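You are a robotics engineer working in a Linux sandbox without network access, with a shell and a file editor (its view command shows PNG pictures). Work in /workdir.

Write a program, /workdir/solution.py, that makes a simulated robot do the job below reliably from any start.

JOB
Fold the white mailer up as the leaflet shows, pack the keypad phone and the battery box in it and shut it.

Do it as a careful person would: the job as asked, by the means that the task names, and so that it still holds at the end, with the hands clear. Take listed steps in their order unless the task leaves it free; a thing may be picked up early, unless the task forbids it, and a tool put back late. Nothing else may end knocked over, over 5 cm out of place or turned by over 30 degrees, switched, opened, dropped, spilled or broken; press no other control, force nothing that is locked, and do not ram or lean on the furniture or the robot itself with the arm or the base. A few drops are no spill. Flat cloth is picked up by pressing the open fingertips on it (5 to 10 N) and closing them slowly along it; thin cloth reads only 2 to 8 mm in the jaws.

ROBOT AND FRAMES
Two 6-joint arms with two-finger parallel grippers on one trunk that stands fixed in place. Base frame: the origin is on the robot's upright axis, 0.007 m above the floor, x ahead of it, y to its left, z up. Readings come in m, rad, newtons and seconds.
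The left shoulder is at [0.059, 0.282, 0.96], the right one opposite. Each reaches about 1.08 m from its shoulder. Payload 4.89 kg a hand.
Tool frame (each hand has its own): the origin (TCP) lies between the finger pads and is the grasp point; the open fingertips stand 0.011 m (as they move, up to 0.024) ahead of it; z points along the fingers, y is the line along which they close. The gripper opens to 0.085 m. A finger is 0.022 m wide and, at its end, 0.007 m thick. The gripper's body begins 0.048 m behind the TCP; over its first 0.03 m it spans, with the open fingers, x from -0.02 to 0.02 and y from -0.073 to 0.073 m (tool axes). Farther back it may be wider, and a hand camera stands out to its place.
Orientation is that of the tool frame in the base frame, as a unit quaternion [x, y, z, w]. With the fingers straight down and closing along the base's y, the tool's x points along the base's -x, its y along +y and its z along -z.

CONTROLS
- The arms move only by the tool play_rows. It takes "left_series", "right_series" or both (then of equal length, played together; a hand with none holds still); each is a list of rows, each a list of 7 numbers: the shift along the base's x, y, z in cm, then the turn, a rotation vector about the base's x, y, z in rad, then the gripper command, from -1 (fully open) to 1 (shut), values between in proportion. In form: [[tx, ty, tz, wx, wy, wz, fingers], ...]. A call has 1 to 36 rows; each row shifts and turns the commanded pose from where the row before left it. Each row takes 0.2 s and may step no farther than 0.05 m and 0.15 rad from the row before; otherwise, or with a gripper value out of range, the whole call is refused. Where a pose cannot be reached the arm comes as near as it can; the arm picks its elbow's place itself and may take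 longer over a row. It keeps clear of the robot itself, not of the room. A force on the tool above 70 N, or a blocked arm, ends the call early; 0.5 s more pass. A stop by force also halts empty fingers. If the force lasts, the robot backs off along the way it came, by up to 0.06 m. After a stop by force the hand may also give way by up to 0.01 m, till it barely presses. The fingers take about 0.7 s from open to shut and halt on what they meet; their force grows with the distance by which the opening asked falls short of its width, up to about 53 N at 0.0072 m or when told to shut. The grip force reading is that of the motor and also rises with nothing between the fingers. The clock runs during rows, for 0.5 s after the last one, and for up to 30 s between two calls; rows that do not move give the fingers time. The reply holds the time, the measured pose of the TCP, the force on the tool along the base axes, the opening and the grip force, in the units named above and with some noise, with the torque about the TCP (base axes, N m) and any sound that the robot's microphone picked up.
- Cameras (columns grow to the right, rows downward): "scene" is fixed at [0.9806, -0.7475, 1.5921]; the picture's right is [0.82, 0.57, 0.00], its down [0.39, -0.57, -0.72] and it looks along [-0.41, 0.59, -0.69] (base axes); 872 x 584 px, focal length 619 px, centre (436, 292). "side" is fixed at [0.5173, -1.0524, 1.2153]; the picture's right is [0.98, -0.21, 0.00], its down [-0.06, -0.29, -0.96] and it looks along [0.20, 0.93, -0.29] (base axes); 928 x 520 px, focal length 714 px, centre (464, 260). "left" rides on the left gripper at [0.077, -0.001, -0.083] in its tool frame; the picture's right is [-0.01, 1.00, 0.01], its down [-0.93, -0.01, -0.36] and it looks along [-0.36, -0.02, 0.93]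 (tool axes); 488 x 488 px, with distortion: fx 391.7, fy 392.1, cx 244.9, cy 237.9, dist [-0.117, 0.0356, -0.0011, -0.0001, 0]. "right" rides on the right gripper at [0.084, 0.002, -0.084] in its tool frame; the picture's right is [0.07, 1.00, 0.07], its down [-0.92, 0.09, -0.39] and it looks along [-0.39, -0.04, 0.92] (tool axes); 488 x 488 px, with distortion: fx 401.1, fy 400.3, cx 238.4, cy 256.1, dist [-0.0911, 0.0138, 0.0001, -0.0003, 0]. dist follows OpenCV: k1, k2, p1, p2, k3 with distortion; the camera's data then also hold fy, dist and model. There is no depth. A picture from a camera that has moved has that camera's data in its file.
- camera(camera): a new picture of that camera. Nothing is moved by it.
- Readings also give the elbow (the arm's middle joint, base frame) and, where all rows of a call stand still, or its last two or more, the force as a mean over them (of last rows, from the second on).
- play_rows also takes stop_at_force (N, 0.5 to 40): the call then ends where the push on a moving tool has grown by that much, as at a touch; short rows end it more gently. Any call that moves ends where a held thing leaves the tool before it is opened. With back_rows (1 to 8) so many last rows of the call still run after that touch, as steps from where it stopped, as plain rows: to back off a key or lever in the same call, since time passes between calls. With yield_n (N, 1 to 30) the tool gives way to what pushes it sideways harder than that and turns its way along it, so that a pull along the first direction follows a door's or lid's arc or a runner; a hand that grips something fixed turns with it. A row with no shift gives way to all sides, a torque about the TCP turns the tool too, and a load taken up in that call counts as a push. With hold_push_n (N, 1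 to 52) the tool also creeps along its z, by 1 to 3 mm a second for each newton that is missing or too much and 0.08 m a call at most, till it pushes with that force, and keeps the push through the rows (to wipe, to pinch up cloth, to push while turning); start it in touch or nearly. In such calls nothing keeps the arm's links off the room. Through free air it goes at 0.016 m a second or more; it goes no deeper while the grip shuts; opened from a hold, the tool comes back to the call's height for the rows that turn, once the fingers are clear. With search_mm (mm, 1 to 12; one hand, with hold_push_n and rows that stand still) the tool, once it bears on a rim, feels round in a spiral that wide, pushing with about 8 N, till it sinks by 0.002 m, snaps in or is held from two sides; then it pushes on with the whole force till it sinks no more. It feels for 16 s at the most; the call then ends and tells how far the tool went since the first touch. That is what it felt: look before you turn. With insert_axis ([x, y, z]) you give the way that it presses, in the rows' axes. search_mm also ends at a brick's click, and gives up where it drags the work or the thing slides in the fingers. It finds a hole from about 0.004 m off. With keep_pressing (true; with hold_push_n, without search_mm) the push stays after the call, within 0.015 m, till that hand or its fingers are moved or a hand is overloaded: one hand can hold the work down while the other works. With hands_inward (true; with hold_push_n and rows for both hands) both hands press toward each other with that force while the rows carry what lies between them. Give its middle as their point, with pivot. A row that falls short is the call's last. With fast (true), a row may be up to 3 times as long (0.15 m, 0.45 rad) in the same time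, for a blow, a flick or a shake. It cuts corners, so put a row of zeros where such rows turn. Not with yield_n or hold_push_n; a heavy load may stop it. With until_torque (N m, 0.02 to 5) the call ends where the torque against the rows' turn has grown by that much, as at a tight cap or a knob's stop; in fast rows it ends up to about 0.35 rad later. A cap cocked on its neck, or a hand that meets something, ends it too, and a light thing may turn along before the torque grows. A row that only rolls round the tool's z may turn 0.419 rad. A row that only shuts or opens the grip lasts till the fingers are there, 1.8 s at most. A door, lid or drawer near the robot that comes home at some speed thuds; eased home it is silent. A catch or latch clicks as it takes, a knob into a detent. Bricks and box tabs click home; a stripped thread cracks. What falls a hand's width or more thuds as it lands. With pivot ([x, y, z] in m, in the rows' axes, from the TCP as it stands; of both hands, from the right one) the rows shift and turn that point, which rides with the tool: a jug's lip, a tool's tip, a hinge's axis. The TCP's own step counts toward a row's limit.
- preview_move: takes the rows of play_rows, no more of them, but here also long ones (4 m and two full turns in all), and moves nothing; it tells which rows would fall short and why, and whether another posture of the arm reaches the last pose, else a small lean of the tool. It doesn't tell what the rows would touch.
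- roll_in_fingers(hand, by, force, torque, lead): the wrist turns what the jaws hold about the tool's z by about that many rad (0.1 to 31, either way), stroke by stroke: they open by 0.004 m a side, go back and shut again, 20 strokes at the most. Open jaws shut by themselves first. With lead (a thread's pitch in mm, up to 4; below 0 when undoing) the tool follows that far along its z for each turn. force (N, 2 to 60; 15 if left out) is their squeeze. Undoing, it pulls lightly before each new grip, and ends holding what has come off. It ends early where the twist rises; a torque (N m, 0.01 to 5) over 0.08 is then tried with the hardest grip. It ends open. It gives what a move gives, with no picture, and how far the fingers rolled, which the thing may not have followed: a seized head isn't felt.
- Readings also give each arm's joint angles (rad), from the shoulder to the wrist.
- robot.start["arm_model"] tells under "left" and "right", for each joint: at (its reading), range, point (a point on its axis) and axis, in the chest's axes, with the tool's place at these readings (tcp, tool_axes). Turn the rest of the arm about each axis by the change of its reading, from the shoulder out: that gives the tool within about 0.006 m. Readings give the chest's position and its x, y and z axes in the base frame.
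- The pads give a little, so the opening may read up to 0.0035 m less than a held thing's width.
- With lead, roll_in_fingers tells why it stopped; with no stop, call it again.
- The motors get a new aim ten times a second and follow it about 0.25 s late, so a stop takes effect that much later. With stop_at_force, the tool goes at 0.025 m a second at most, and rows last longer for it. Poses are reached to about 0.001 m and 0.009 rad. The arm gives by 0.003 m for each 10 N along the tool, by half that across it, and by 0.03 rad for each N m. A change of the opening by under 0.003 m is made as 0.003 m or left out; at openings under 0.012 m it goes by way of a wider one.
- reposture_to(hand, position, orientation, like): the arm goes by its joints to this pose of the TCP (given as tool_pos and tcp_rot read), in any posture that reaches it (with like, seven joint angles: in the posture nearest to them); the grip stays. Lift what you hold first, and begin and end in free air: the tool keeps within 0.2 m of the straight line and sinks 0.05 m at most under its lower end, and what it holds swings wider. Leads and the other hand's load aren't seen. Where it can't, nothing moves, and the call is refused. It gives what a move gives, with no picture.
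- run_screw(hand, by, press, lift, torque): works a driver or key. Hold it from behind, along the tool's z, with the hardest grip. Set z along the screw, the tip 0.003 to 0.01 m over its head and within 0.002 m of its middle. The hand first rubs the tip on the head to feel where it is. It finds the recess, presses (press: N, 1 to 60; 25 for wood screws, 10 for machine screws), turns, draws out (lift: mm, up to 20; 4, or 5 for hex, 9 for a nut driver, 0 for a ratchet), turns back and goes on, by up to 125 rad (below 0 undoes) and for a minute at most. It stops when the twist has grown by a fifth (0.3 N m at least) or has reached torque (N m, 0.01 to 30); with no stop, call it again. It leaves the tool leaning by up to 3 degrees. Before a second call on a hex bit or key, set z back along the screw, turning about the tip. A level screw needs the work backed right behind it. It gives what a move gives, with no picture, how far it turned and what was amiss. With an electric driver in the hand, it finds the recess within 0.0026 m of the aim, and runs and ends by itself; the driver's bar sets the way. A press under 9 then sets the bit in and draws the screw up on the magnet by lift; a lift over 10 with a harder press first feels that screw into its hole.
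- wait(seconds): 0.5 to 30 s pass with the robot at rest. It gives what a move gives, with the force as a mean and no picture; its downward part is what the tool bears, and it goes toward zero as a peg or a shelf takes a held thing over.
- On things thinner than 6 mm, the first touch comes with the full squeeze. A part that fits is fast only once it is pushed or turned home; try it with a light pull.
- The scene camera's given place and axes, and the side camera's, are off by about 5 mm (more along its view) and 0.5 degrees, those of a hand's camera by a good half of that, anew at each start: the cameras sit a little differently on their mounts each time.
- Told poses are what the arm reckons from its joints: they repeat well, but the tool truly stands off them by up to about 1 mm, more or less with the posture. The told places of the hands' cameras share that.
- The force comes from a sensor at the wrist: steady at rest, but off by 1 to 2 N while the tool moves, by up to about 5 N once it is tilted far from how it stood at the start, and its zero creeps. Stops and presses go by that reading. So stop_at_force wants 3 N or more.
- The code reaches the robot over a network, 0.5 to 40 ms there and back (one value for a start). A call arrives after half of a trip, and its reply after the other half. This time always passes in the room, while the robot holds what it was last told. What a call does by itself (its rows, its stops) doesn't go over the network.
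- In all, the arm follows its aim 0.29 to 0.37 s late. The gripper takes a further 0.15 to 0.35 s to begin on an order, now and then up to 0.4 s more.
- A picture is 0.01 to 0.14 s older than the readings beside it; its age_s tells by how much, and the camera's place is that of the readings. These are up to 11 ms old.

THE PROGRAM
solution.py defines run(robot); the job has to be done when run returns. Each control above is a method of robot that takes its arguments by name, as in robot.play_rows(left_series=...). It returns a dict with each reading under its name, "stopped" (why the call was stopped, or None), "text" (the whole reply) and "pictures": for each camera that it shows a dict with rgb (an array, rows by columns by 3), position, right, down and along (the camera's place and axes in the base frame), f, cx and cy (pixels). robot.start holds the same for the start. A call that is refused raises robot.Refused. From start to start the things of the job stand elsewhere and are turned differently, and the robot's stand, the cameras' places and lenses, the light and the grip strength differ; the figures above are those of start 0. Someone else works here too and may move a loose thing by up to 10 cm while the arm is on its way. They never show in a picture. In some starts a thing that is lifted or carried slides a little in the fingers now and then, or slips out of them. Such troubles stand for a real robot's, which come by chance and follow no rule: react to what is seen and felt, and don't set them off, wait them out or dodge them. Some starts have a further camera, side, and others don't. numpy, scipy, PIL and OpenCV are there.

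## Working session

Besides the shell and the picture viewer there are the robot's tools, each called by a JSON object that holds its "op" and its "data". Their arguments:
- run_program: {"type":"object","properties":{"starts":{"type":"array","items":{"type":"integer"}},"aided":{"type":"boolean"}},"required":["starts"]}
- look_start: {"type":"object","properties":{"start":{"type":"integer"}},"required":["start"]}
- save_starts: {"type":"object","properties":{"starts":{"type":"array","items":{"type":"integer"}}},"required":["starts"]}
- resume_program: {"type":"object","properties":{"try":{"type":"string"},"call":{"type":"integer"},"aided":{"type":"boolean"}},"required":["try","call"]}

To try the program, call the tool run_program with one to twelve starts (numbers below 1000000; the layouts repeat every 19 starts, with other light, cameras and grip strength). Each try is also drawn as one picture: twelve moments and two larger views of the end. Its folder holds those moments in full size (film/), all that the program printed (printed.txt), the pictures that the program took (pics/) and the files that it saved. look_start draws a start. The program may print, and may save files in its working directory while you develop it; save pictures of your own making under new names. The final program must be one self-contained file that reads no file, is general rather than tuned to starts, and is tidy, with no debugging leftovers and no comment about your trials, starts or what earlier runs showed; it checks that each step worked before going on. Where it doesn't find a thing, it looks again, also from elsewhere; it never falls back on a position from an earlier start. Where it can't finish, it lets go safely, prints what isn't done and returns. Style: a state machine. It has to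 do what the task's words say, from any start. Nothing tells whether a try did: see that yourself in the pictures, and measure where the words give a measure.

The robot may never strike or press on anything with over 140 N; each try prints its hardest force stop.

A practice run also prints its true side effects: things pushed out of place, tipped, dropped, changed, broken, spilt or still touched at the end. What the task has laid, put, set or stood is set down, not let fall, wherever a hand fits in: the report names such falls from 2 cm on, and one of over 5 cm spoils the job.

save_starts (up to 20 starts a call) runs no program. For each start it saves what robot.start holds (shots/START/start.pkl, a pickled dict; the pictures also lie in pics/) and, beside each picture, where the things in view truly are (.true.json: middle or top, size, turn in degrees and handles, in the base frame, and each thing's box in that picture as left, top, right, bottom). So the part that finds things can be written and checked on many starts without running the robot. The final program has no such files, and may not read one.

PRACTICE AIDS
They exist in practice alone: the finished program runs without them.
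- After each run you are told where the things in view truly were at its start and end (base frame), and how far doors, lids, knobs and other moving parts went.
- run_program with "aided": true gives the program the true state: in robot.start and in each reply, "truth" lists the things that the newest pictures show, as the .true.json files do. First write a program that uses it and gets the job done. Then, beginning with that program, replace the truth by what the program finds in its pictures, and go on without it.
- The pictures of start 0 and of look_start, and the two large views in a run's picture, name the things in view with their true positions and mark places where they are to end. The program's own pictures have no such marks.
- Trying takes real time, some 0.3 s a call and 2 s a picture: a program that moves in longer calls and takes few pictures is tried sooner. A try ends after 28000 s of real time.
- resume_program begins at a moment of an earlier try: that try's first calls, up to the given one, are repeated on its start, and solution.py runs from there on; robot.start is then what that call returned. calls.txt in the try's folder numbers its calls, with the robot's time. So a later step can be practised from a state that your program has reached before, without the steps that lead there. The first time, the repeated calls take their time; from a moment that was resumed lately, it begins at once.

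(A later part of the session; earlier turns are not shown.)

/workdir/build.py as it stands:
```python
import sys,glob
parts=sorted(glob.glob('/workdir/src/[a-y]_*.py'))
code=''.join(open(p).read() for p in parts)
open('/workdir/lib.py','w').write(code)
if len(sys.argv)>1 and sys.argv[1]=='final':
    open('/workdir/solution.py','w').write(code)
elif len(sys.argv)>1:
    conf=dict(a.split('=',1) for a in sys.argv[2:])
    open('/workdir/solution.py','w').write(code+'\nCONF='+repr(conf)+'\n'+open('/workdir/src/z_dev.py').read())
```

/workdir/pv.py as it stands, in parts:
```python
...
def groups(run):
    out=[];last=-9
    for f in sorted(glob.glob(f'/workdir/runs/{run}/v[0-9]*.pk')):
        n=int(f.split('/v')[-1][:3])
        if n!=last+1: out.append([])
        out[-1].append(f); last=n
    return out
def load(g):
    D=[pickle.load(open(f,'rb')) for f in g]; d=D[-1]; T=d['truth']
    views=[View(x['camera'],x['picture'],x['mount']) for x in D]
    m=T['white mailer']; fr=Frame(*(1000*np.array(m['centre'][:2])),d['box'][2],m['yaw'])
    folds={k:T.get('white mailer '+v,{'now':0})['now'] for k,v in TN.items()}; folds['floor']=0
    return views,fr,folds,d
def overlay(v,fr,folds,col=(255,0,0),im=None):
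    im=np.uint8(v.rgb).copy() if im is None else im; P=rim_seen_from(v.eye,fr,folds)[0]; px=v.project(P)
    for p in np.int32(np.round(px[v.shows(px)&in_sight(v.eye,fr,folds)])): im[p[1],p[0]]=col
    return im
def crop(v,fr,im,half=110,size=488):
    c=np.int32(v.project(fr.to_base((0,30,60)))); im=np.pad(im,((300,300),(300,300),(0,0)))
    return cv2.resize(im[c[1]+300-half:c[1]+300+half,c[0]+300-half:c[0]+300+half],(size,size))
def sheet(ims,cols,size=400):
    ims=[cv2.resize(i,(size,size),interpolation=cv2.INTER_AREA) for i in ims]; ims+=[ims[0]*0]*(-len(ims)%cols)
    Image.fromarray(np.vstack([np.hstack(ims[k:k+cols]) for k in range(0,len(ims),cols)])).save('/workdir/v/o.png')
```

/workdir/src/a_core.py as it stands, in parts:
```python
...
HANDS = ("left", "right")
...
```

```bash
cd /workdir && cat src/h_steps.py
```

```text
# ---------------------------------------------------------------- the job

Stage = namedtuple("Stage", "state side least")


def stages_led_by(lead):
    """The leaflet's steps: the state, the side that works, and the least angles (or count) that it must leave."""
    def ears(side):
        return {("front ear", side): 75, ("back ear", side): 75}

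    return [Stage("lift_front", lead, {"front": 20}),
            Stage("raise_back", lead, {"back": 17}),
            Stage("fold_front", -lead, {"front": 72}),
            Stage("fold_back", lead, {"back": 72}),
            *(Stage("fold_ears", side, ears(side)) for side in (-lead, lead)),
            *(Stage("roll_side", side, {("outer", side): 80}) for side in (lead, -lead)),
            *(Stage("pack", 0, {"packed": count}) for count in (1, 2)),
            *(Stage("fold_wing", side, {("wing", side): 80}) for side in (-lead, lead)),
            Stage("fold_flap", lead, {"flap": 42}),
            Stage("tuck_flap", lead, {"lid": 72}),
            Stage("press_lid", lead, {"lid": 78})]


class Job(Bench):
    """The state machine: each state is a method that returns the name of the next, or None at the end."""

    MOST_RECOVERIES, MOST_PLANS = 4, 10

    def __init__(self, robot):
        super().__init__(robot)
        self.state = "survey"
        self.visits = Counter()
        self.stages = []
        self.legs = []
        self.in_the_way = []
        self.cleared = []

    @property
    def side(self):
        return self.stages[0].side

    def advance(self):
        self.visits[self.state] += 1
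        try:
            self.state = getattr(self, self.state)()
        except (Trouble, self.rig.robot.Refused) as trouble:
            print(f"{self.state}: {trouble}")
            self.state = "recover" if self.visits["recover"] < self.MOST_RECOVERIES else "give_up"

    def stage_is_done(self):
        reached = {**self.folds, "packed": len(self.packed)}
        return all(reached[name] >= least for name, least in self.stages[0].least.items())

    # ---- between the stages

    def check(self):
        """Go on to the next stage if the last look bears this one out."""
        if not self.stage_is_done():
            raise Trouble(f"{self.stages[0].state} did not take")
        self.stages.pop(0)
        self.visits.clear()
        return self.stages[0].state if self.stages else "finish"

    def recover(self):
        """Let go, look at the work with both hands' cameras, and take the stage up again."""
        self.withdraw()
        if not self.stages:
            self.rest(*HANDS)
            return "survey"
        for side in sorted((-1, 1), key=lambda side: -self.rig.aim[HAND_OF_SIDE[side]][2]):
            self.step_aside(side, clearance=240)
        loose = ("floor", "front", "back") if self.folds["back"] < 45 else ("lid",)
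        self.observe(*self.stages[0].least, *loose)
        return "check" if self.stage_is_done() else self.stages[0].state

    def give_up(self):
        self.withdraw()
        with contextlib.suppress(Trouble):
            self.rest(*HANDS)
        print("Not done:", ", ".join(stage.state.replace("_", " ") for stage in self.stages or stages_led_by(1)))

    def finish(self):
        print("The mailer is folded, packed and shut.")

    # ---- getting the flat blank into place

    def survey(self):
        """Find the flat blank, the table and the things to pack."""
        def spot_blank(views):
            heights = self.rig.shoulder_height - np.arange(120, 340, 50)
            blank, support = max((find_blank(view, heights) for view in views), key=lambda found: found[1])
            if support > 0.5:
                self.box = blank
            return support > 0.5

        spotted = spot_blank(self.fixed_views())
        views = [self.overview(hand, self.box.to_base((*BLANK_MIDDLE, 0))) for hand in HANDS]
        self.rest(*HANDS)
        views += self.fixed_views()
        if not spotted and not spot_blank(views):
            raise Trouble("the flat mailer is not to be seen")
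        self.box, _, support = fit_mailer(views, self.box, {}, reaches=(25, 16, 8, 4, 2), height=True,
                                          mounts=[view.mount for view in views])
        if support < 0.5:
            raise Trouble("the cameras do not agree on the flat mailer")
        self.table = Table(views, self.box)
        views = [self.view_table(side) for side in (-1, 1)] + views
        self.table = Table(views, self.box)
        for name in set(ITEM_LENGTHS) - self.note_items(views):
            self.locate(name)
        return "plan"

    def plan(self):
        """Choose the next move that brings the blank to where both arms can fold it."""
        movable = [name for name in self.items if name not in self.cleared]
        self.in_the_way, self.legs = plan_slide(self.box, self.table, self.items, movable, self.rig.arm_base)
        if self.in_the_way:
            return "make_room"
        if not self.legs or self.visits["plan"] > self.MOST_PLANS:
            return "measure"
        return "drag_blank" if self.legs[0][0] is None else "slide_blank"

    def make_room(self):
        name = self.in_the_way[0]
        frames = [self.box] + [frame for _, leg in self.legs for frame in leg]
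        self.rest(*HANDS)
        self.locate(name)
        self.shift_item(name, covered(ELBOW_ROOM, frames))
        self.cleared.append(name)
        return "plan"

    def drag_blank(self):
        """Press lightly on the blank's middle and draw it along; it lags a little behind the fingers."""
        start, end = (frame.to_base((*BLANK_MIDDLE, 0)) for frame in (self.box, self.legs[0][1][-1]))
        side = self.nearer_side((start + end) / 2)
        hand = HAND_OF_SIDE[side]
        self.rest(OTHER[hand])
        above = self.rig.within_reach(hand, np.r_[start + (0, 0, 18), self.rig.easy_heading(hand, start), 0, 0, 0])
        self.go(hand, *self.way_to(hand, above, 70))
        self.bear_down(side, shifted(above, z=self.feel_top(hand, above) + sole(above)), 10, 0)
        self.go(hand, shifted(self.rig.aim[hand], 1.25 * (end - start)), speed=40)
        self.let_go(side)
        self.box = self.legs[0][1][-1]
        self.look_at(hand, end, 420)
        self.observe()
        return "plan"

    def slide_blank(self):
        """Cage the blank between both hands' fingertips and take it along the plan's first leg."""
        rig, (cage, frames) = self.rig, self.legs[0]

        def caging(side, frame, slack, lift):
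            pose = frame.pose((*(side * cage * (CAGE_CORNER + slack)), 0), headings[side])
            pose = rig.within_reach(HAND_OF_SIDE[side], pose)
            return shifted(pose, z=tops[side] + sole(pose) + lift)

        def twist(side, heading):
            spots = [frame.pose((*(side * cage * CAGE_CORNER), 0), heading) for frame in frames]
            return max(abs(wrap(spot[3] - rig.easy_heading(HAND_OF_SIDE[side], spot))) for spot in spots)

        def both(way, **options):
            self.go_both({hand: way(side) for side, hand in HAND_OF_SIDE.items()}, **options)

        headings = {side: min((FRONT, BACK), key=lambda heading: twist(side, heading)) for side in (-1, 1)}
        tops = dict.fromkeys((-1, 1), self.box.origin[2])
        loose, tight = (7, 14), (0.8, 0.6)
        both(lambda side: self.way_to(HAND_OF_SIDE[side], caging(side, self.box, loose, 75), 75), still=1)
        if self.observe() > 10:
            return "plan"
        both(lambda side: [caging(side, self.box, loose, 14)])
        for side, hand in HAND_OF_SIDE.items():
            tops[side] = self.feel_top(hand, rig.aim[hand])

        # The fingertips brush the table so as not to ride over the card, and go slowly so as not to judder.
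        both(lambda side: [caging(side, self.box, slack, -0.3) for slack in (loose, tight)], speed=25)
        both(lambda side: [caging(side, frame, tight, -0.3) for frame in frames], speed=32)
        both(lambda side: [caging(side, frames[-1], (5, 5), lift) for lift in (1, 120)], still=1)
        self.box = frames[-1]
        self.observe()
        return "plan"

    def measure(self):
        """Fix the table's height by touch, and the blank's place and the cameras' mounts from close views."""
        rig, middle = self.rig, self.box.to_base((0, 30, 0))
        place = Places(*self.box.origin[:2], self.box.yaw, self.table, rig.arm_base)
        lead = min((-1, 1), key=place.strain)
        hand = HAND_OF_SIDE[lead]
        probe = rig.within_reach(hand, self.box.pose((0, 15, 15), FRONT))
        self.rest(OTHER[hand])
        self.go(hand, *self.way_to(hand, probe, 90))
        top = self.feel_top(hand, probe) - CARD
        views = []
        for hand in (hand, OTHER[hand]):
            views += [self.look_at(hand, middle, *stance) for stance in ((300, -75), (300, 75), (400, 0, 20))]
            self.rest(hand)
        self.box, _, support = fit_mailer(views + self.fixed_views(), Frame(*self.box.origin[:2], top, self.box.yaw), {},
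                                          reaches=(10, 6, 3, 2, 2), mounts=list(rig.mounts.values()))
        if support < 0.7:
            raise Trouble("the flat mailer is not where it was")
        self.stages = stages_led_by(lead)
        self.visits.clear()
        return self.stages[0].state

    # ---- front and back wall

    def lift_front(self):
        """Lift the front wall off the table by the friction of a fingertip pressed against its edge."""
        side, hand = self.side, HAND_OF_SIDE[self.side]
        self.step_aside(-1, 1)
        self.observe()
        start = max(self.folds["front"], 0)

        def at(angle, squeeze):
            return self.at_front_edge(side, angle, squeeze, WALL_H * sin(start))

        above = shifted(at(start, -6), (0, 0, 10))
        self.go(hand, *self.way_to(hand, above, 90))
        level = self.feel_top(hand, above) - 1.2
        self.hold(-side, 0, 20, lean=30, force=48, turn=70)
        self.go(hand, shifted(above, z=level), shifted(at(start, 6.5), z=level), speed=14, still=2)
        self.go(hand, *(at(angle, 6.5) for angle in np.arange(start + 4, 73, 4)), speed=30, still=2)
        self.go(hand, shifted(self.rig.aim[hand], self.box.axes @ (0, -50, 0)), speed=70)
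        self.let_go(-side)
        self.step_aside(-1, 1)
        self.folds["front"] = 30
        self.observe("front")
        return "check"

    def raise_back(self):
        """With the back wall held flat, swing the floor up by the front wall, which breaks the back crease."""
        side, hand, front = self.side, HAND_OF_SIDE[self.side], self.folds["front"]
        self.hold(-side, 30, 92, lean=15, turn=70)
        way = [self.pushing(FRONT, side * 40, (-WALL_Y, CARD / 2) + 2 * WALL_Y * unit(angle),
                            angle + np.interp(angle, [0, 6, 66], [22, front, front + 10]), 48, 35, side * 22)
               for angle in range(0, 67, 6)]
        self.go(hand, *self.way_to(hand, shifted(way[0], self.box.axes @ (0, -32, 0)), 70))
        self.go(hand, *way, speed=100, still=10)
        self.go(hand, *way[-2:3:-1], shifted(way[4], self.box.axes @ (0, -30, 0)), speed=100)
        self.let_go(-side)
        self.step_aside(-side, clearance=130)
        self.hold_floor(side)
        self.folds["back"] = 26
        self.observe("front", "back")
        return "check"

    def fold_front(self):
        """Bend the front wall so far past upright that it springs back to upright."""
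        side, hand = self.side, HAND_OF_SIDE[self.side]
        self.hold_floor(-side)
        way = [self.pushing(FRONT, side * 45, (WALL_Y, CARD / 2), angle, 50, np.interp(angle, [30, 130], [35, 10]), side * 8)
               for angle in np.linspace(21, 148, 11)]
        self.go(hand, *self.way_to(hand, shifted(way[0], self.box.axes @ (0, -32, 0)), 90))
        self.go(hand, *way, speed=60)
        self.rig.wait(6)
        self.go(hand, *way[-2:2:-1], speed=110)
        self.step_aside(side, clearance=120)
        self.folds["front"] = 84
        self.observe("front")
        return "check"

    def fold_back(self):
        """Raise the lid by its flap, then slide down behind it and bend the back wall far past upright."""
        side, hand = self.side, HAND_OF_SIDE[self.side]

        def behind(angle, radius):
            return self.pushing(BACK, -side * 10, (WALL_Y, CARD / 2), angle, radius, 0, side * 8)

        self.hold(-side, 137, -12, lean=32, force=37, turn=90)
        self.let_go(side)
        self.step_aside(side, clearance=120)
        rising = [self.under_flap(side, angle) for angle in range(10, 131, 10)]
        self.go(hand, shifted(rising[0], self.box.axes @ (side * 110, 0, 0)), rising[0])
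        self.go(hand, *rising)
        self.go(hand, behind(138, 150), behind(141, 100), behind(144, 52), behind(148, 50), speed=110)
        self.rig.wait(6)
        self.go(hand, behind(140, 52), behind(135, 170), *rising[:4:-1])
        self.go(hand, shifted(self.rig.aim[hand], self.box.axes @ (side * 130, 0, 0)), self.aside(side), still=1)
        self.let_go(-side)
        self.step_aside(-side)
        self.folds.update(floor=0, back=83)
        self.observe("front", "back")
        return "check"

    # ---- ears and side walls

    def fold_ears(self):
        side, hand = self.side, HAND_OF_SIDE[self.side]
        self.hold(-side, 38, -6, turn=90)
        for wall in ("back", "front"):
            way = [self.behind_ear(wall, side, angle) for angle in range(-15, 166, 15)]
            self.go(hand, *self.way_to(hand, shifted(way[0], self.box.axes @ (side * 40, 0, 3)), 75))
            self.go(hand, *way, speed=70)
            self.rig.wait(4)
            self.go(hand, *way[-2:4:-1], speed=100)
            self.go(hand, shifted(way[5], self.box.axes @ (side * 60, 0, 30)))
            self.folds[wall + " ear", side] = 93
        self.let_go(-side)
        self.step_aside(-1, 1)
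        self.observe("front", "back", ("front ear", side), ("back ear", side))
        return "check"

    def roll_side(self):
        """Raise a side's panels, roll the inner wall over the ears, and press its tabs into their slots."""
        rig, side = self.rig, self.side
        hand, helper = HAND_OF_SIDE[side], HAND_OF_SIDE[-side]
        first = not self.is_rolled(-side)
        self.grip_front(-side)
        if first:
            self.square_back_wall(side)

        # Tipping the box back by its front wall lets the finger under the flat panels.
        way = [self.behind_side(side, angle) for angle in np.linspace(13, 169, 18)]
        grip = rig.aim[helper]
        self.go_both({hand: self.way_to(hand, shifted(way[0], self.box.axes @ (0, -35, 0)), 75),
                      helper: [self.pitched(grip, WALL_Y, 0, -angle) for angle in range(3, 16, 3)]})
        self.go(hand, way[0], speed=60)
        self.go(helper, grip, speed=40)
        self.go(hand, *way, speed=100)

        self.go(hand, self.astride_side(side, -10, 6), speed=25, still=2)
        way = [self.astride_side(side, angle, 4 * (angle < 20)) for angle in (10, 30, 50, 65, 75, 83, 90)]
        pinch = shifted(way[-1], opening=6)
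        rig.clicks = 0
        self.press_on(hand, *way[:3], speed=30)
        for pose in way[3:-1]:
            self.press_on(hand, pose, speed=30)
        self.press_on(hand, pinch, speed=30, still=2)
        if rig.opening(hand) > 12:
            raise Trouble("the inner wall did not come down")

        # The palm presses on the wall's top while the fingers keep the inner wall over the slots.
        self.press_on(hand, shifted(pinch, z=self.box.origin[2] - 10), speed=20, still=2)
        self.folds.update({(panel, side): 90.0 for panel in ("outer", "top", "inner")}, front=89, back=88)
        self.release(-side)
        if not rig.clicks:
            self.step_aside(-side)
            self.square_back_wall(-side)
            self.step_aside(-side)
        if first and rig.clicks:
            self.bend_lid_back(-side)
        self.press_on(hand, shifted(pinch, z=self.box.origin[2] + 11), speed=60)
        self.release(side, lift=70)
        self.step_aside(-1, 1)
        self.observe("lid", ("outer", side))
        return "check"

    # ---- packing

    def pack(self):
        """Lay the next thing lengthwise in the middle of the box."""
        name = next(name for name in ITEM_LENGTHS if name not in self.packed)
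        side, heading, lean = grasp = self.choose_grasp(self.locate(name))
        hand = HAND_OF_SIDE[side]
        self.step_aside(-side, clearance=240)
        self.pick(name, grasp)

        def at(x, y, z):
            return self.box.pose((x, y - 2.5, z), FRONT + side * 90, (side * lean * cos(heading), 0), self.rig.aim[hand][6])

        way = self.way_in(side, self.items[name])
        self.observe()
        self.go(hand, *(at(*point, CARRY_LIFT + 5) for point in way), at(*way[-1], 85), at(0, 0, 85), at(0, 0, 50))
        self.set_down(hand, 19)
        self.step_aside(side)
        self.observe("lid")
        return "check"

    # ---- the lid

    def fold_wing(self):
        """While the other hand steadies the lid, bend a wing so far in that it springs back to square."""
        side, hand = self.side, HAND_OF_SIDE[self.side]
        self.grip_flap(-side, 63)
        way = [self.behind_wing(side, angle, self.folds["lid"]) for angle in range(-15, 166, 15)]
        self.go(hand, *(shifted(way[0], self.box.axes @ (side * x, 12, 0)) for x in (70, 0)), still=1)
        self.go(hand, *way, speed=65)
        self.rig.wait(4)
        self.go(hand, *way[-2:4:-1], speed=100)
        self.go(hand, shifted(way[5], self.box.axes @ (side * 60, 0, 0)), self.aside(side))
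        self.release_flap(-side, 63)
        self.folds["wing", side] = 93
        self.observe("lid", ("wing", side))
        return "check"

    def fold_flap(self):
        """Pinch the flap and turn it against the lid, which leans back meanwhile."""
        side, hand = self.side, HAND_OF_SIDE[self.side]
        self.hold_rim(-side)
        self.grip_flap(side, 44)
        for angles in np.linspace((self.folds["lid"], self.folds["flap"]), (-48, 96), 4)[1:]:
            self.press_on(hand, self.astride_flap(side, 44, 0, *angles), speed=40)
        self.rig.wait(5)
        self.press_on(hand, *(self.astride_flap(side, 44, 0, *angles) for angles in ((-30, 70), (-15, 54))), speed=60)
        self.release_flap(side, 44)
        self.folds.update(lid=-20, flap=54)
        self.observe("lid", "flap")
        return "check"

    def tuck_flap(self):
        """Bring the lid down between two fingers, the front one curling the flap in behind the front wall."""
        side, hand = self.side, HAND_OF_SIDE[self.side]
        self.hold_rim(-side)
        way = [self.astride_lid(side, lid, flap, -8, widest=0)
               for lid, flap in np.linspace((self.folds["lid"], self.folds["flap"]), (10, 63), 4)]
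        self.go(hand, *self.way_to(hand, shifted(way[0], self.box.axes @ (0, 14, 0)), 235))
        self.go(hand, *way, speed=50)
        self.go(hand, self.astride_lid(side, 10, 63, -8, 30), speed=25, still=1)
        for lid, flap, lean, slack in ((20, 68, -5, 20), (30, 78, 0, 10), (38, 92, 5, 3), (43, 108, 9, 0),
                                       (48, 123, 13, 0), (58, 124, 19, 0), (68, 120, 24, 0)):
            self.press_on(hand, self.astride_lid(side, lid, flap, lean, slack), speed=25)
        self.press_on(hand, self.on_lid(side, 70, 64, 70, 20), speed=25)
        self.press_on(hand, *(self.on_lid(side, lid, 64, 70, 0.6 * (90 - lid) - 3) for lid in (75, 82, 89)), speed=30)
        self.go(hand, shifted(self.rig.aim[hand], (0, 0, 70)), speed=80)
        self.let_go(-side)
        self.step_aside(-1, 1)
        self.folds.update(lid=88, flap=90)
        self.observe("lid", "flap")
        return "check"

    def press_lid(self):
        side, hand = self.side, HAND_OF_SIDE[self.side]
        home = self.on_lid(side, 90, 92, 0, 0)
        self.go(hand, *self.way_to(hand, shifted(home, (0, 0, 30)), 130), still=1)
        self.go(hand, shifted(home, (0, 0, -8)), speed=30)
        self.rig.wait(3)
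        self.step_aside(side)
        self.folds["lid"] = 91
        self.observe("lid")
        return "check"


def run(robot):
    job = Job(robot)
    while job.state:
        job.advance()
```

```bash
cd /workdir && cat src/d_table.py src/e_plan.py src/f_poses.py; cat pv.py t_scan.py
```

```text
# ---------------------------------------------------------------- the table and what lies on it

def tint(colours):
    """Hue-like coordinates that change little with the light."""
    logs = np.log(colours + 8)
    return np.stack([logs[..., 0] - logs[..., 1], logs[..., 1] - logs[..., 2]], -1)


def table_mask(view, chart, blank):
    """The cells that have the colour which surrounds the flat blank."""
    ring = np.c_[OUTLINE + 14 * OUTLINE_NORMALS, np.zeros(len(OUTLINE))]
    pixels = view.project(blank.to_base(ring))
    top = np.median(view.colours(pixels[None, view.shows(pixels)])[0], 0)
    colours, seen = chart.draw(view)
    like = np.linalg.norm(tint(colours) - tint(top), axis=-1) < 0.45 * np.linalg.norm(tint(top))
    return like & seen & (colours[..., 0] > 0.35 * top[0])


class Table:
    """The top round the flat blank. Its near edge and its ends are frames with y pointing over the top."""

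    def __init__(self, views, blank):
        self.chart = chart = Chart(*WORK_AREA, blank.origin[2], 3)
        local = blank.to_local(chart.points).reshape(-1, 2)
        card = np.any([panel.covers(local) for panel in PANELS.values()], 0).reshape(chart.points.shape[:2])
        card = ndimage.binary_dilation(card, iterations=4)
        layers = []
        for view in views:
            colours, seen = chart.draw(view)
            logs = cv2.GaussianBlur(np.log(colours + 8), (0, 0), 0.8)
            layers.append((logs, seen & ~card, table_mask(view, chart, blank)))
        middle = blank.to_base((0, WALL_Y, 0))
        edge = self.best_border(layers, middle, np.arange(-80, 80, 0.5), np.arange(20, 400, 3.0), 450)[1]
        ends = [self.best_border(layers, edge.to_base((0, 200, 0)), edge.yaw + turn + np.arange(-1, 1.1, 0.5),
                                 np.arange(100, 750, 3.0), 200) for turn in (0, 180)]
        self.edges = [edge] + [end for clarity, end in ends if clarity > 0.25]
        bare = ndimage.binary_closing(np.any([top for _, _, top in layers], 0) | card, iterations=3)
        depth = self.depth(chart.points)
        self.room = chart.cell * ndimage.distance_transform_edt(
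            ndimage.binary_fill_holes((bare | (depth < 15)) & (depth > -280)))

    def best_border(self, layers, point, normals, depths, half_length):
        """The straight line, at one of the depths short of the point, along which the top most clearly ends."""
        best = -1.0, None
        for normal in normals:
            feet = point[:2] - depths[:, None] * unit(normal)
            line = feet[:, None] + np.arange(-half_length, half_length, 6)[:, None] * unit(normal - 90)
            near, far, farther = (self.chart.cells(line + by * unit(normal)) for by in (-4, 4, 10))
            total, count = 0, 0
            for logs, seen, top in layers:
                step = np.linalg.norm(logs[far] - logs[near], axis=-1)
                total = total + step / (step + 0.4) * (seen[near] & seen[far] & top[farther])
                count = count + seen[near]
            score = total.sum(1) / (count.sum(1) + half_length / 6)
            if score.max() > best[0]:
                best = score.max(), Frame(*feet[score.argmax()], point[2], normal - 90)
        return best

    def depth(self, points):
        """How far points lie within the edges."""
        return np.min([edge.to_local(points)[..., 1] for edge in self.edges], 0)

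    def room_at(self, points):
        """How far points are from what stands at the back of the top."""
        return self.room[self.chart.cells(points)]


class Item:
    """A thing to pack: its frame stands on the table under its middle, with x along its length."""

    HEIGHT = 17.0

    def __init__(self, frame, length, width):
        self.frame, self.length, self.width = frame, length, width

    def distance(self, points):
        """How far points lie outside its footprint."""
        beyond = np.abs(self.frame.to_local(points)) - (self.length / 2, self.width / 2)
        return np.linalg.norm(np.maximum(beyond, 0), axis=-1)


ITEM_LENGTHS = {"phone": (88, 140), "battery box": (66, 110)}
ITEM_WIDTHS = (32, 72)


def has_colour_of(name, colours):
    red, green, blue = np.moveaxis(colours + 8, -1, 0)
    if name == "phone":
        return (blue > 1.2 * red) & (blue > 1.1 * green) & (red < 110)
    return (green > 1.3 * red) & (green > 1.1 * blue)


def find_item(view, name, z, table):
    """The named thing lying on the table at height z, or None."""
    chart = Chart(*WORK_AREA, z + Item.HEIGHT / 2, 1.5)
    colours, seen = chart.draw(view)
    coloured = has_colour_of(name, colours) & seen
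    if name == "phone":
        dark = colours[..., 0] < 0.4 * np.percentile(view.rgb[..., 0], 75)
        coloured = ndimage.binary_dilation(ndimage.binary_opening(coloured), iterations=8, mask=coloured | dark & seen)
    coloured = cv2.morphologyEx(np.uint8(coloured), cv2.MORPH_CLOSE, np.ones((7, 7)))
    best = 0.75, None
    for contour in cv2.findContours(coloured, cv2.RETR_EXTERNAL, cv2.CHAIN_APPROX_SIMPLE)[0]:
        centre, cells, angle = rect = cv2.minAreaRect(contour)
        frame = Frame(*(chart.low + chart.cell * np.array(centre)), z, angle + 90 * (cells[1] > cells[0]))
        slant = np.abs(frame.to_local(view.eye)) / (view.eye[2] - z)
        length, width = chart.cell * (np.sort(cells)[::-1] + 1) - 0.8 * Item.HEIGHT * slant
        corners = np.c_[chart.low + chart.cell * cv2.boxPoints(rect), [chart.z] * 4]
        sized = ITEM_LENGTHS[name][0] < length < ITEM_LENGTHS[name][1] and ITEM_WIDTHS[0] < width < ITEM_WIDTHS[1]
        on_table = min(table.depth(frame.origin), table.room_at(frame.origin)) > 0
        if sized and on_table and view.shows(view.project(corners), 4).all():
            squareness = cv2.contourArea(cv2.convexHull(contour)) / np.prod(cells)
            if squareness > best[0]:
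                best = squareness, Item(frame, length, width)
    return best[1]


def lies_inside(view, name, box):
    """Whether the named thing shows through the opening of the folded box."""
    opening = np.stack(np.meshgrid(np.arange(-78, 79), np.arange(-46, 47), RIM_Z), -1)[:, :, 0]
    pixels = view.project(box.to_base(opening))
    return np.sum(has_colour_of(name, view.colours(pixels)) & view.shows(pixels)) > 400


# ---------------------------------------------------------------- where to work
# Two shut fingertips in opposite inner corners cage the flat blank, so that it follows the hands.
# Where only one hand reaches it, that hand drags it by its middle.

CAGE_CORNER = np.array([145.0, 66.5])
CAGES = [np.array(signs) for signs in ((1, 1), (1, -1), (-1, 1), (-1, -1))]
BLANK_MIDDLE = 0.0, 60.0
UPRIGHT_REACH = 340.0, 890.0
TRUNK_FRONT = 160.0
ELBOW_ROOM = np.vstack([OUTLINE[::5], [(side * x, y) for side in (-1, 1) for x, y in (
    (20, -170), (60, -170), (170, -115), (215, -115), (215, -80), (170, 90), (210, 90))]])
BOX_ROOM = np.array([(x, y) for x in range(-120, 121, 30) for y in range(-70, 141, 30)])


def covered(room, frames):
    """Points all over the table's area that a room round the mailer covers at these frames."""
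    return np.vstack([frame.origin[:2] + share * room @ frame.axes[:2, :2].T
                      for frame in frames for share in (0.25, 0.5, 0.75, 1)])


def distance_to_segment(points, a, b):
    run = b - a
    share = np.clip(((points - a) * run).sum(-1) / (run * run).sum(-1), 0, 1)
    return np.linalg.norm(points - a - share[..., None] * run, axis=-1)


def shortfall(values, least):
    """The squares by which values fall short of a bound, summed over the last axis."""
    return (np.maximum(least - values, 0) ** 2).sum(-1)


class Places:
    """An array of places for the mailer on the table, and how well they suit the arms."""

    def __init__(self, x, y, yaw, table, arm_base):
        self.x, self.y, self.yaw = (np.asarray(values)[..., None] for values in (x, y, yaw))
        self.table, self.arm_base = table, arm_base

    def points(self, local):
        x, y = np.transpose(local)
        c, s = cos(self.yaw), sin(self.yaw)
        return np.stack([self.x + c * x - s * y, self.y + s * x + c * y], -1)

    def span(self, side, local):
        return np.linalg.norm(self.points(local) - self.arm_base[HAND_OF_SIDE[side]], axis=-1)

    def depth(self, local):
        return self.table.depth(self.points(local))

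    def crowding(self, local, distance, gap=25):
        """How much too near the points come to a thing, given the function for the distance from it."""
        return shortfall(distance(self.points(local)).min(-1, keepdims=True) * 25 / gap, 25)

    def strain(self, lead):
        """How awkward the folding is, with the hand on the lead side raising the lid."""
        askew = np.abs(wrap(self.yaw[..., 0] - FRONT))
        pressed = [(x, y) for x in (-SIDE_X, SIDE_X) for y in (-WALL_Y, WALL_Y)] + [(lead * 26, -125), (-lead * 135, -12)]
        strain = (askew / 4) ** 2 + (askew / 9) ** 6 + shortfall(self.depth(pressed), 42) / 3
        strain += shortfall(-self.span(lead, [(lead * 250, 236)]), -850) / 20
        strain += self.crowding([(lead * x, 250) for x in (150, 200, 250, 300)], self.table.room_at) / 4
        for side in (-1, 1):
            far_wrists, near_wrists = [(side * 75, 177)], [(side * 205, -254), (side * 80, -300)]
            strain += shortfall(-self.span(side, far_wrists), -825) / 20 + shortfall(self.span(side, near_wrists), 335) / 12
            strain += shortfall(self.points([(side * 60, -320)])[..., 0], TRUNK_FRONT + 30)
        return strain

    def can_cage(self, cage):
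        tips = {side: self.points([side * cage * CAGE_CORNER])[..., 0, :] for side in (-1, 1)}
        able = tips[-1][..., 1] > tips[1][..., 1] - 100
        for side, hand in HAND_OF_SIDE.items():
            span = np.linalg.norm(tips[side] - self.arm_base[hand], axis=-1)
            able &= (span > UPRIGHT_REACH[0]) & (span < UPRIGHT_REACH[1]) & (self.table.depth(tips[side]) > 22)
            able &= distance_to_segment(tips[-side], self.arm_base[hand], tips[side]) > 210
        return able

    def can_drag(self):
        return np.minimum(*(self.span(side, [BLANK_MIDDLE]) for side in (-1, 1)))[..., 0] < UPRIGHT_REACH[1] + 60


def plan_slide(blank, table, items, movable, arm_base):
    """The cheapest way to a good working place: the movable things to be cleared off it, and its legs.

    A leg is a cage, given by the signs of the right hand's corner (None for a drag), and a list of frames.
    """
    axes = [start + step * np.arange(min(0, (low - start) // step), max(0, (high - start) // step) + 1)
            for start, step, low, high in ((blank.origin[0], 20, 380, 860), (blank.origin[1], 20, -400, 400),
                                           (blank.yaw, 7.5, blank.yaw, blank.yaw + 355))]
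    grid = np.meshgrid(*axes, indexing="ij")
    places = Places(*grid, table, arm_base)
    grips = [*CAGES, None]
    node = np.arange((len(grips) + 1) * grid[0].size).reshape(-1, *grid[0].shape)
    free = node[-1]
    first = free[tuple(np.abs(axis - start).argmin() for axis, start in zip(axes, (*blank.origin[:2], blank.yaw)))]

    links = []
    for layer, cage in zip(node, grips):
        able = (places.can_drag() if cage is None else places.can_cage(cage))
        links.append((layer[able], free[able], np.zeros(able.sum())))
        for axis in range(2 if cage is None else 3):
            both = able & np.roll(able, 1, axis) & ((axis == 2) | (np.indices(able.shape)[axis] > 0))
            links.append((layer[both], np.roll(layer, 1, axis)[both], np.full(both.sum(), 8 if cage is None else 1)))
    tails, heads, lengths = map(np.concatenate, zip(*links))

    things = {None: (table.room_at, 16), **{name: (item.distance, 25) for name, item in items.items()}}
    passing = {name: places.crowding(OUTLINE[::5], *thing) / 4 for name, thing in things.items()}
    staying = {name: places.crowding(ELBOW_ROOM, *thing) for name, thing in things.items()}
    passing[None] += 1 + shortfall(places.depth([BLANK_MIDDLE]), 80) / 100
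    staying[None] += np.minimum(places.strain(-1), places.strain(1))
    plans = []
    for cleared in itertools.chain(*(itertools.combinations(movable, count) for count in range(len(movable) + 1))):
        toll, stay = (sum(costs[name] for name in costs if name not in cleared).ravel() for costs in (passing, staying))
        tolls = lengths * (toll[tails % free.size] + toll[heads % free.size]) / 2 + 25 * (lengths == 0)
        graph = sparse.csr_matrix((tolls, (tails, heads)), shape=(node.size, node.size))
        cost, before = sparse.csgraph.dijkstra(graph, False, first, return_predecessors=True)
        total = cost[free.ravel()] + stay + 100 * len(cleared)
        plans.append((total.min(), cleared, free.flat[total.argmin()], before))
    _, cleared, at, before = min(plans, key=lambda plan: plan[0])

    path = []
    while at >= 0:
        layer, *cell = np.unravel_index(at, node.shape)
        x, y, yaw = (axis[k] for axis, k in zip(axes, cell))
        path.insert(0, (layer, Frame(x, y, blank.origin[2], yaw)))
        at = before[at]
    return cleared, [(grips[layer], [frame for _, frame in steps])
                     for layer, steps in itertools.groupby(path, lambda step: step[0]) if layer < len(grips)]


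def free_spot(item, others, taken, table, arm_base, side):
    """The nearest place for a thing that a side's hand carries: in easy reach, and off the others and the taken points."""
    steps = np.arange(-450, 451, 15)
    dx, dy, turn = (axis.ravel() for axis in np.meshgrid(steps, steps, (-70, -35, 0, 35, 70)))
    x, y, z = item.frame.origin
    places = Places(x + dx, y + dy, item.frame.yaw + turn, table, arm_base)
    rim = places.points([(a * item.length / 2, b * item.width / 2) for a in (-1, 0, 1) for b in (-1, 1)])
    span, other_span = (places.span(arm, [(0, 0)]) for arm in (side, -side))
    near, far = UPRIGHT_REACH[0], UPRIGHT_REACH[1] - 20
    farthest = max(far, np.hypot(*((x, y) - arm_base[HAND_OF_SIDE[side]])))
    cost = (shortfall(cKDTree(taken).query(rim)[0], 40) + sum(shortfall(other.distance(rim), 45) for other in others)
            + shortfall(table.room_at(rim), 70) + shortfall(table.depth(rim), 35)
            + shortfall(span, near) + shortfall(-span, -farthest) + shortfall(-np.minimum(span, other_span), -far))
    best = np.argmin(4 * cost + np.hypot(dx, dy) + np.abs(turn))
    return Frame(x + dx[best], y + dy[best], z, item.frame.yaw + turn[best])


# ---------------------------------------------------------------- hand poses at the mailer
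# A side is -1 for the mailer's left, which the left hand works, and 1 for its right.

class Poses:
    """Where the fingertips go for each fold, given the mailer's frame and the angles of its folds."""

    def __init__(self, box):
        self.box = box
        self.folds = dict.fromkeys(PANELS, 0.0)

    def is_rolled(self, *sides):
        return all(self.folds["outer", side] > 80 for side in sides)

    def aside(self, side):
        """Where a hand waits beside the mailer, with its camera on it."""
        tip = (side * 200, -40, 270) if self.is_rolled(-1, 1) else (side * 180, -70, 200)
        return self.box.pose(tip, FRONT, (side * 32, -8))

    def pitched(self, pose, y, z, angle):
        """A pose turned toward the front about a line that runs along the mailer's x."""
        tcp, rot = tool_of(pose)
        pivot = self.box.to_base((0, y, z))
        turn = Rotation.from_rotvec(angle * self.box.axes[:, 0], degrees=True)
        return pose_of(pivot + turn.apply(tcp - pivot), turn * rot, pose[6])

    def at_front_edge(self, side, angle, squeeze, drop):
        """The shut fingers against the cut edge of the front wall, pushed toward its crease.

        Their tips reach below the edge by the drop; higher up the fingers are thicker.
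        """
        y, z = (WALL_Y, CARD / 2) + (WALL_H - squeeze) * unit(angle) + CARD / 2 * unit(angle - 90)
        return self.box.pose((side * 26, -y - (11 if drop > 4 else 5), z - drop), FRONT + side * 90)

    def pushing(self, out, across, hinge, angle, radius, lean=0.0, side_lean=0.0):
        """The pose in which the shut fingertips' corner lies against the outside of a panel folded to an angle.

        Flat, the panel runs from its hinge (distance, height) in the direction out.
        """
        corner = hinge + radius * unit(angle) + (CARD / 2 + 3) * unit(angle - 90)
        reach, height = corner - 3 * unit(90 - lean) + 8 * unit(-lean)
        sideways = np.abs(unit(out + 90))
        return self.box.pose((*(reach * unit(out) + across * sideways), height), FRONT if out == BACK else out,
                             lean * unit(out) + side_lean * sideways)

    def under_flap(self, side, angle):
        """Fingertips hooked under the side of the tuck flap, with lid and back wall raised to an angle."""
        y, z = (WALL_Y, 6) + 185 * unit(angle) + np.interp(angle, [0, 90, 130], [0, 12, 6]) * unit(angle - 90)
        x, lean = np.interp(angle, [10, 50, 120], [66, 55, 20]), np.interp(angle, [60, 120], [52, 15])
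        return self.box.pose((side * x, y, z), FRONT, (side * lean, np.interp(angle, [50, 80, 120], [0, 10, 0])))

    def behind_ear(self, wall, side, angle):
        """The pose in which the shut fingertips touch the foot of an ear that is folded to an angle."""
        if wall == "front":
            end, radius = -1, 36
            lean = np.interp(angle, [0, 60, 110, 160], [10, 25, 25, 15]), np.interp(angle, [0, 160], [-14, 8])
        else:
            end, radius = 1, np.interp(angle, [20, 90], [42, 36])
            lean = np.interp(angle, [20, 110, 160], [42, 28, 15]), np.interp(angle, [0, 90, 160], [0, -10, -16])
        normal = unit(angle - 90)
        x, y = (EAR_X, -WALL_Y) + radius * unit(angle) + (4.5 + np.abs(normal) @ (5, 8)) * normal
        pose = self.box.pose((side * x, -end * y, CARD + 3), FRONT, (side * lean[0], lean[1]))
        return shifted(pose, (0, 0, sole(pose)))

    def behind_side(self, side, angle):
        """Shut fingertips against the far end of a side's panels, which rise to 90 degrees and then bend over."""
        lean = np.interp(angle, [15, 50, 110, 170], [0, 20, 15, 5])
        if angle <= 90:
            point = (SIDE_X, CARD / 2) + 111 * unit(angle)
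        else:
            point = (SIDE_X, CARD / 2 + WALL_H) + np.interp(angle, [90, 170], [52, 48]) * unit(angle)
        x, z = point + np.interp(angle, [0, 60, 90, 135, 170], [18, 13, 10, 8, 7]) * unit(angle - 90)
        y = np.interp(angle, [14, 35, 90], [-48, -38, 10])
        return self.box.pose((side * x, y, z), FRONT, (side * lean, np.interp(angle, [30, 80], [-40, -35])))

    def astride_side(self, side, angle, slack):
        """One finger outside a side's outer wall, the other on its inner wall, which hangs in by an angle.

        Toward the end the inner finger draws upward, which helps the tabs over the floor.
        """
        lean, radius = np.interp(angle, [-10, 10, 60, 85], [4, 8, 8, 0]), np.interp(angle, [10, 55, 90], [42, 46, 33])
        inner = (SIDE_X - TOP_W, CARD / 2 + WALL_H) - radius * unit(angle) + CARD / 2 * unit(angle + 90)
        opening = (SIDE_X + CARD / 2 + slack - inner[0]) / cos(lean)
        x, z = inner + opening / 2 * unit(-lean)
        return self.box.pose((side * x, 12, z + 5), FRONT, (side * lean, -35), opening)

    def before_lid(self, side, angle):
        """Shut fingertips against the inside of the lid, which leans back from upright by an angle."""
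        return self.pushing(FRONT, side * 20, (-WALL_Y - 2, WALL_H + CARD / 2), 90 + angle, 88, 20 - 0.4 * angle, side * 8)

    def swung(self, pose, lid, flap=0.0):
        """A pose given for the upright lid and flap, as it goes along when they fold by these angles."""
        return self.pitched(self.pitched(pose, WALL_Y, RIM_Z + LID_L, flap), WALL_Y, RIM_Z, lid)

    def astride_flap(self, side, depth, opening, lid, flap=0.0):
        """Fingers over the flap's end by a depth."""
        pose = self.box.pose((side * 38, WALL_Y, RIM_Z + LID_L + FLAP_L - depth), FRONT + side * 90, (side * 8, 0), opening)
        return self.swung(pose, lid, flap)

    def behind_wing(self, side, angle, lid):
        """Shut fingertips against a wing of the lid that is folded to an angle."""
        lean = np.interp(angle, [20, 110, 160], [35, 28, 15]), np.interp(angle, [0, 90, 160], [0, -10, -16])
        normal = unit(angle - 90)
        x, y = (WING_X, -WALL_Y) + 37 * unit(angle) + (4.5 + np.abs(normal) @ (5, 8)) * normal
        return self.swung(self.box.pose((side * x, -y, RIM_Z + 58), FRONT, (side * lean[0], lean[1])), lid)

    def astride_lid(self, side, lid, flap, lean, slack=0.0, widest=70.0):
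        """The front fingertip on the outside of the flap, the back one a slack behind the lid."""
        crease = (WALL_Y, RIM_Z) + LID_L * unit(90 + lid)
        front = crease + 34 * unit(90 + lid + flap) + (CARD / 2 + 5 * max(cos(lid + flap - lean), 0)) * unit(lid + flap)
        opening = min(widest, (CARD / 2 + slack - (front - crease) @ unit(lid)) / cos(lean - lid))
        y, z = front + opening / 2 * unit(lean)
        return self.box.pose((0, y, z), FRONT + side * 90, (side * 3, -lean), opening)

    def on_lid(self, side, lid, distance, opening, lean):
        """The back fingertip on the outside of the lid, at a distance from its hinge."""
        touch = (WALL_Y, RIM_Z) + distance * unit(90 + lid) + CARD / 2 * unit(lid)
        y, z = touch + (5 if opening == 0 else -opening / 2) * unit(lean)
        return self.box.pose((0, y, z), FRONT + side * 90, (side * 3, -lean), opening)
"""helpers for saved looks"""
from lib import *
import pickle,glob,sys
from PIL import Image
np.set_printoptions(suppress=True,precision=1,linewidth=200)
TN={'front':'front wall','back':'back wall','lid':'lid','flap':'tuck flap'}
for s,n in((-1,'left'),(1,'right')):
    for k,v in(('front ear','front ear'),('back ear','back ear'),('outer','outer wall'),('top','wall top'),('inner','inner wall'),('wing','lid wing')): TN[k,s]=n+' '+v
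def groups(run):
    out=[];last=-9
    for f in sorted(glob.glob(f'/workdir/runs/{run}/v[0-9]*.pk')):
        n=int(f.split('/v')[-1][:3])
        if n!=last+1: out.append([])
        out[-1].append(f); last=n
    return out
def load(g):
    D=[pickle.load(open(f,'rb')) for f in g]; d=D[-1]; T=d['truth']
    views=[View(x['camera'],x['picture'],x['mount']) for x in D]
    m=T['white mailer']; fr=Frame(*(1000*np.array(m['centre'][:2])),d['box'][2],m['yaw'])
    folds={k:T.get('white mailer '+v,{'now':0})['now'] for k,v in TN.items()}; folds['floor']=0
    return views,fr,folds,d
def overlay(v,fr,folds,col=(255,0,0),im=None):
    im=np.uint8(v.rgb).copy() if im is None else im; P=rim_seen_from(v.eye,fr,folds)[0]; px=v.project(P)
    for p in np.int32(np.round(px[v.shows(px)&in_sight(v.eye,fr,folds)])): im[p[1],p[0]]=col
    return im
def crop(v,fr,im,half=110,size=488):
    c=np.int32(v.project(fr.to_base((0,30,60)))); im=np.pad(im,((300,300),(300,300),(0,0)))
    return cv2.resize(im[c[1]+300-half:c[1]+300+half,c[0]+300-half:c[0]+300+half],(size,size))
def sheet(ims,cols,size=400):
    ims=[cv2.resize(i,(size,size),interpolation=cv2.INTER_AREA) for i in ims]; ims+=[ims[0]*0]*(-len(ims)%cols)
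    Image.fromarray(np.vstack([np.hstack(ims[k:k+cols]) for k in range(0,len(ims),cols)])).save('/workdir/v/o.png')
from pv import *
import time
FREE={'lift_front':['front'],'raise_back':['front','back'],'fold_front':['front'],'fold_back':['front','back'],'fold_ears':['front','back']+[(w+' ear',s) for w in('front','back') for s in(-1,1)],'roll_side':['lid',('outer',-1),('outer',1)],'pack':['lid'],'fold_wing':['lid',('wing',-1),('wing',1)],'fold_flap':['lid','flap'],'press_lid':['lid','flap']}
rng=np.random.default_rng(0)
for run in sys.argv[1:]:
  for g in groups(run):
    views,tf,folds,d=load(g)
    if d['state'] not in FREE or views[0].camera in HANDS: continue
    views=[v for v in views if v.camera!='side']; fr=Frame(*d['box']); free=FREE[d['state']]
    t=time.time(); f0={**folds,**{k:d['folds'][k] for k in free}}
    p,f,sup=follow_mailer(views,fr,f0,free); t1=time.time()
    p2,f2,sup2=follow_mailer(views,Frame(*(fr.origin+np.r_[rng.uniform(-70,70,2),0]),fr.yaw+rng.uniform(-20,20)),f0,free)
    print(g[0][-13:-9],d['state'],tf.to_local(p.origin)[:2],f'{wrap(p.yaw-tf.yaw):.1f} sup {sup:.2f}',' '.join(f"{k if isinstance(k,str) else k[0][:7]+'-+'[k[1]>0]}:{f[k]:.0f}/{folds[k]:.0f}" for k in free),f'{t1-t:.1f}s | moved {np.linalg.norm(p2.origin-p.origin):.0f} {sup2:.2f} {time.time()-t1:.1f}s')
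```

```bash
cd /workdir && nproc && free -g | head -2 && cat > t_see.py <<'E'
from pv import *
run=sys.argv[1]; ims=[]
for n in sys.argv[2:]:
    g=[g for g in groups(run) if any(f'/v{int(n):03d}' in f for f in g)][0]
    views,tf,folds,d=load(g); print(g[0][-13:],d['state'],{k:round(v) for k,v in folds.items() if abs(v)>2})
    for v in views:
        im=overlay(v,tf,folds)
        ims.append(im if v.camera in HANDS else crop(v,tf,im,130))
    ims+=[ims[0]*0]*(-len(ims)%4)
sheet(ims,4,488)
E
python3 build.py && python3 t_see.py 052_start3 176 195 362
```

```text
2
               total        used        free      shared  buff/cache   available
Mem:               3           0           3           0           0           3
/v175_left.pk fold_ears {'front': 81, 'back': 78, ('front ear', -1): -10, ('back ear', -1): -5, ('front ear', 1): 94, ('back ear', 1): 93}
/v194_left.pk fold_ears {'front': 80, 'back': 77, ('front ear', -1): 93, ('back ear', -1): 93, ('front ear', 1): 94, ('back ear', 1): 93}
/v362_left.pk fold_flap {'front': 90, 'back': 91, 'lid': -18, 'flap': 54, ('front ear', -1): 90, ('back ear', -1): 90, ('outer', -1): 90, ('top', -1): 89, ('inner', -1): 91, ('wing', -1): 93, ('front ear', 1): 90, ('back ear', 1): 90, ('outer', 1): 90, ('top', 1): 93, ('inner', 1): 86, ('wing', 1): 95}
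```

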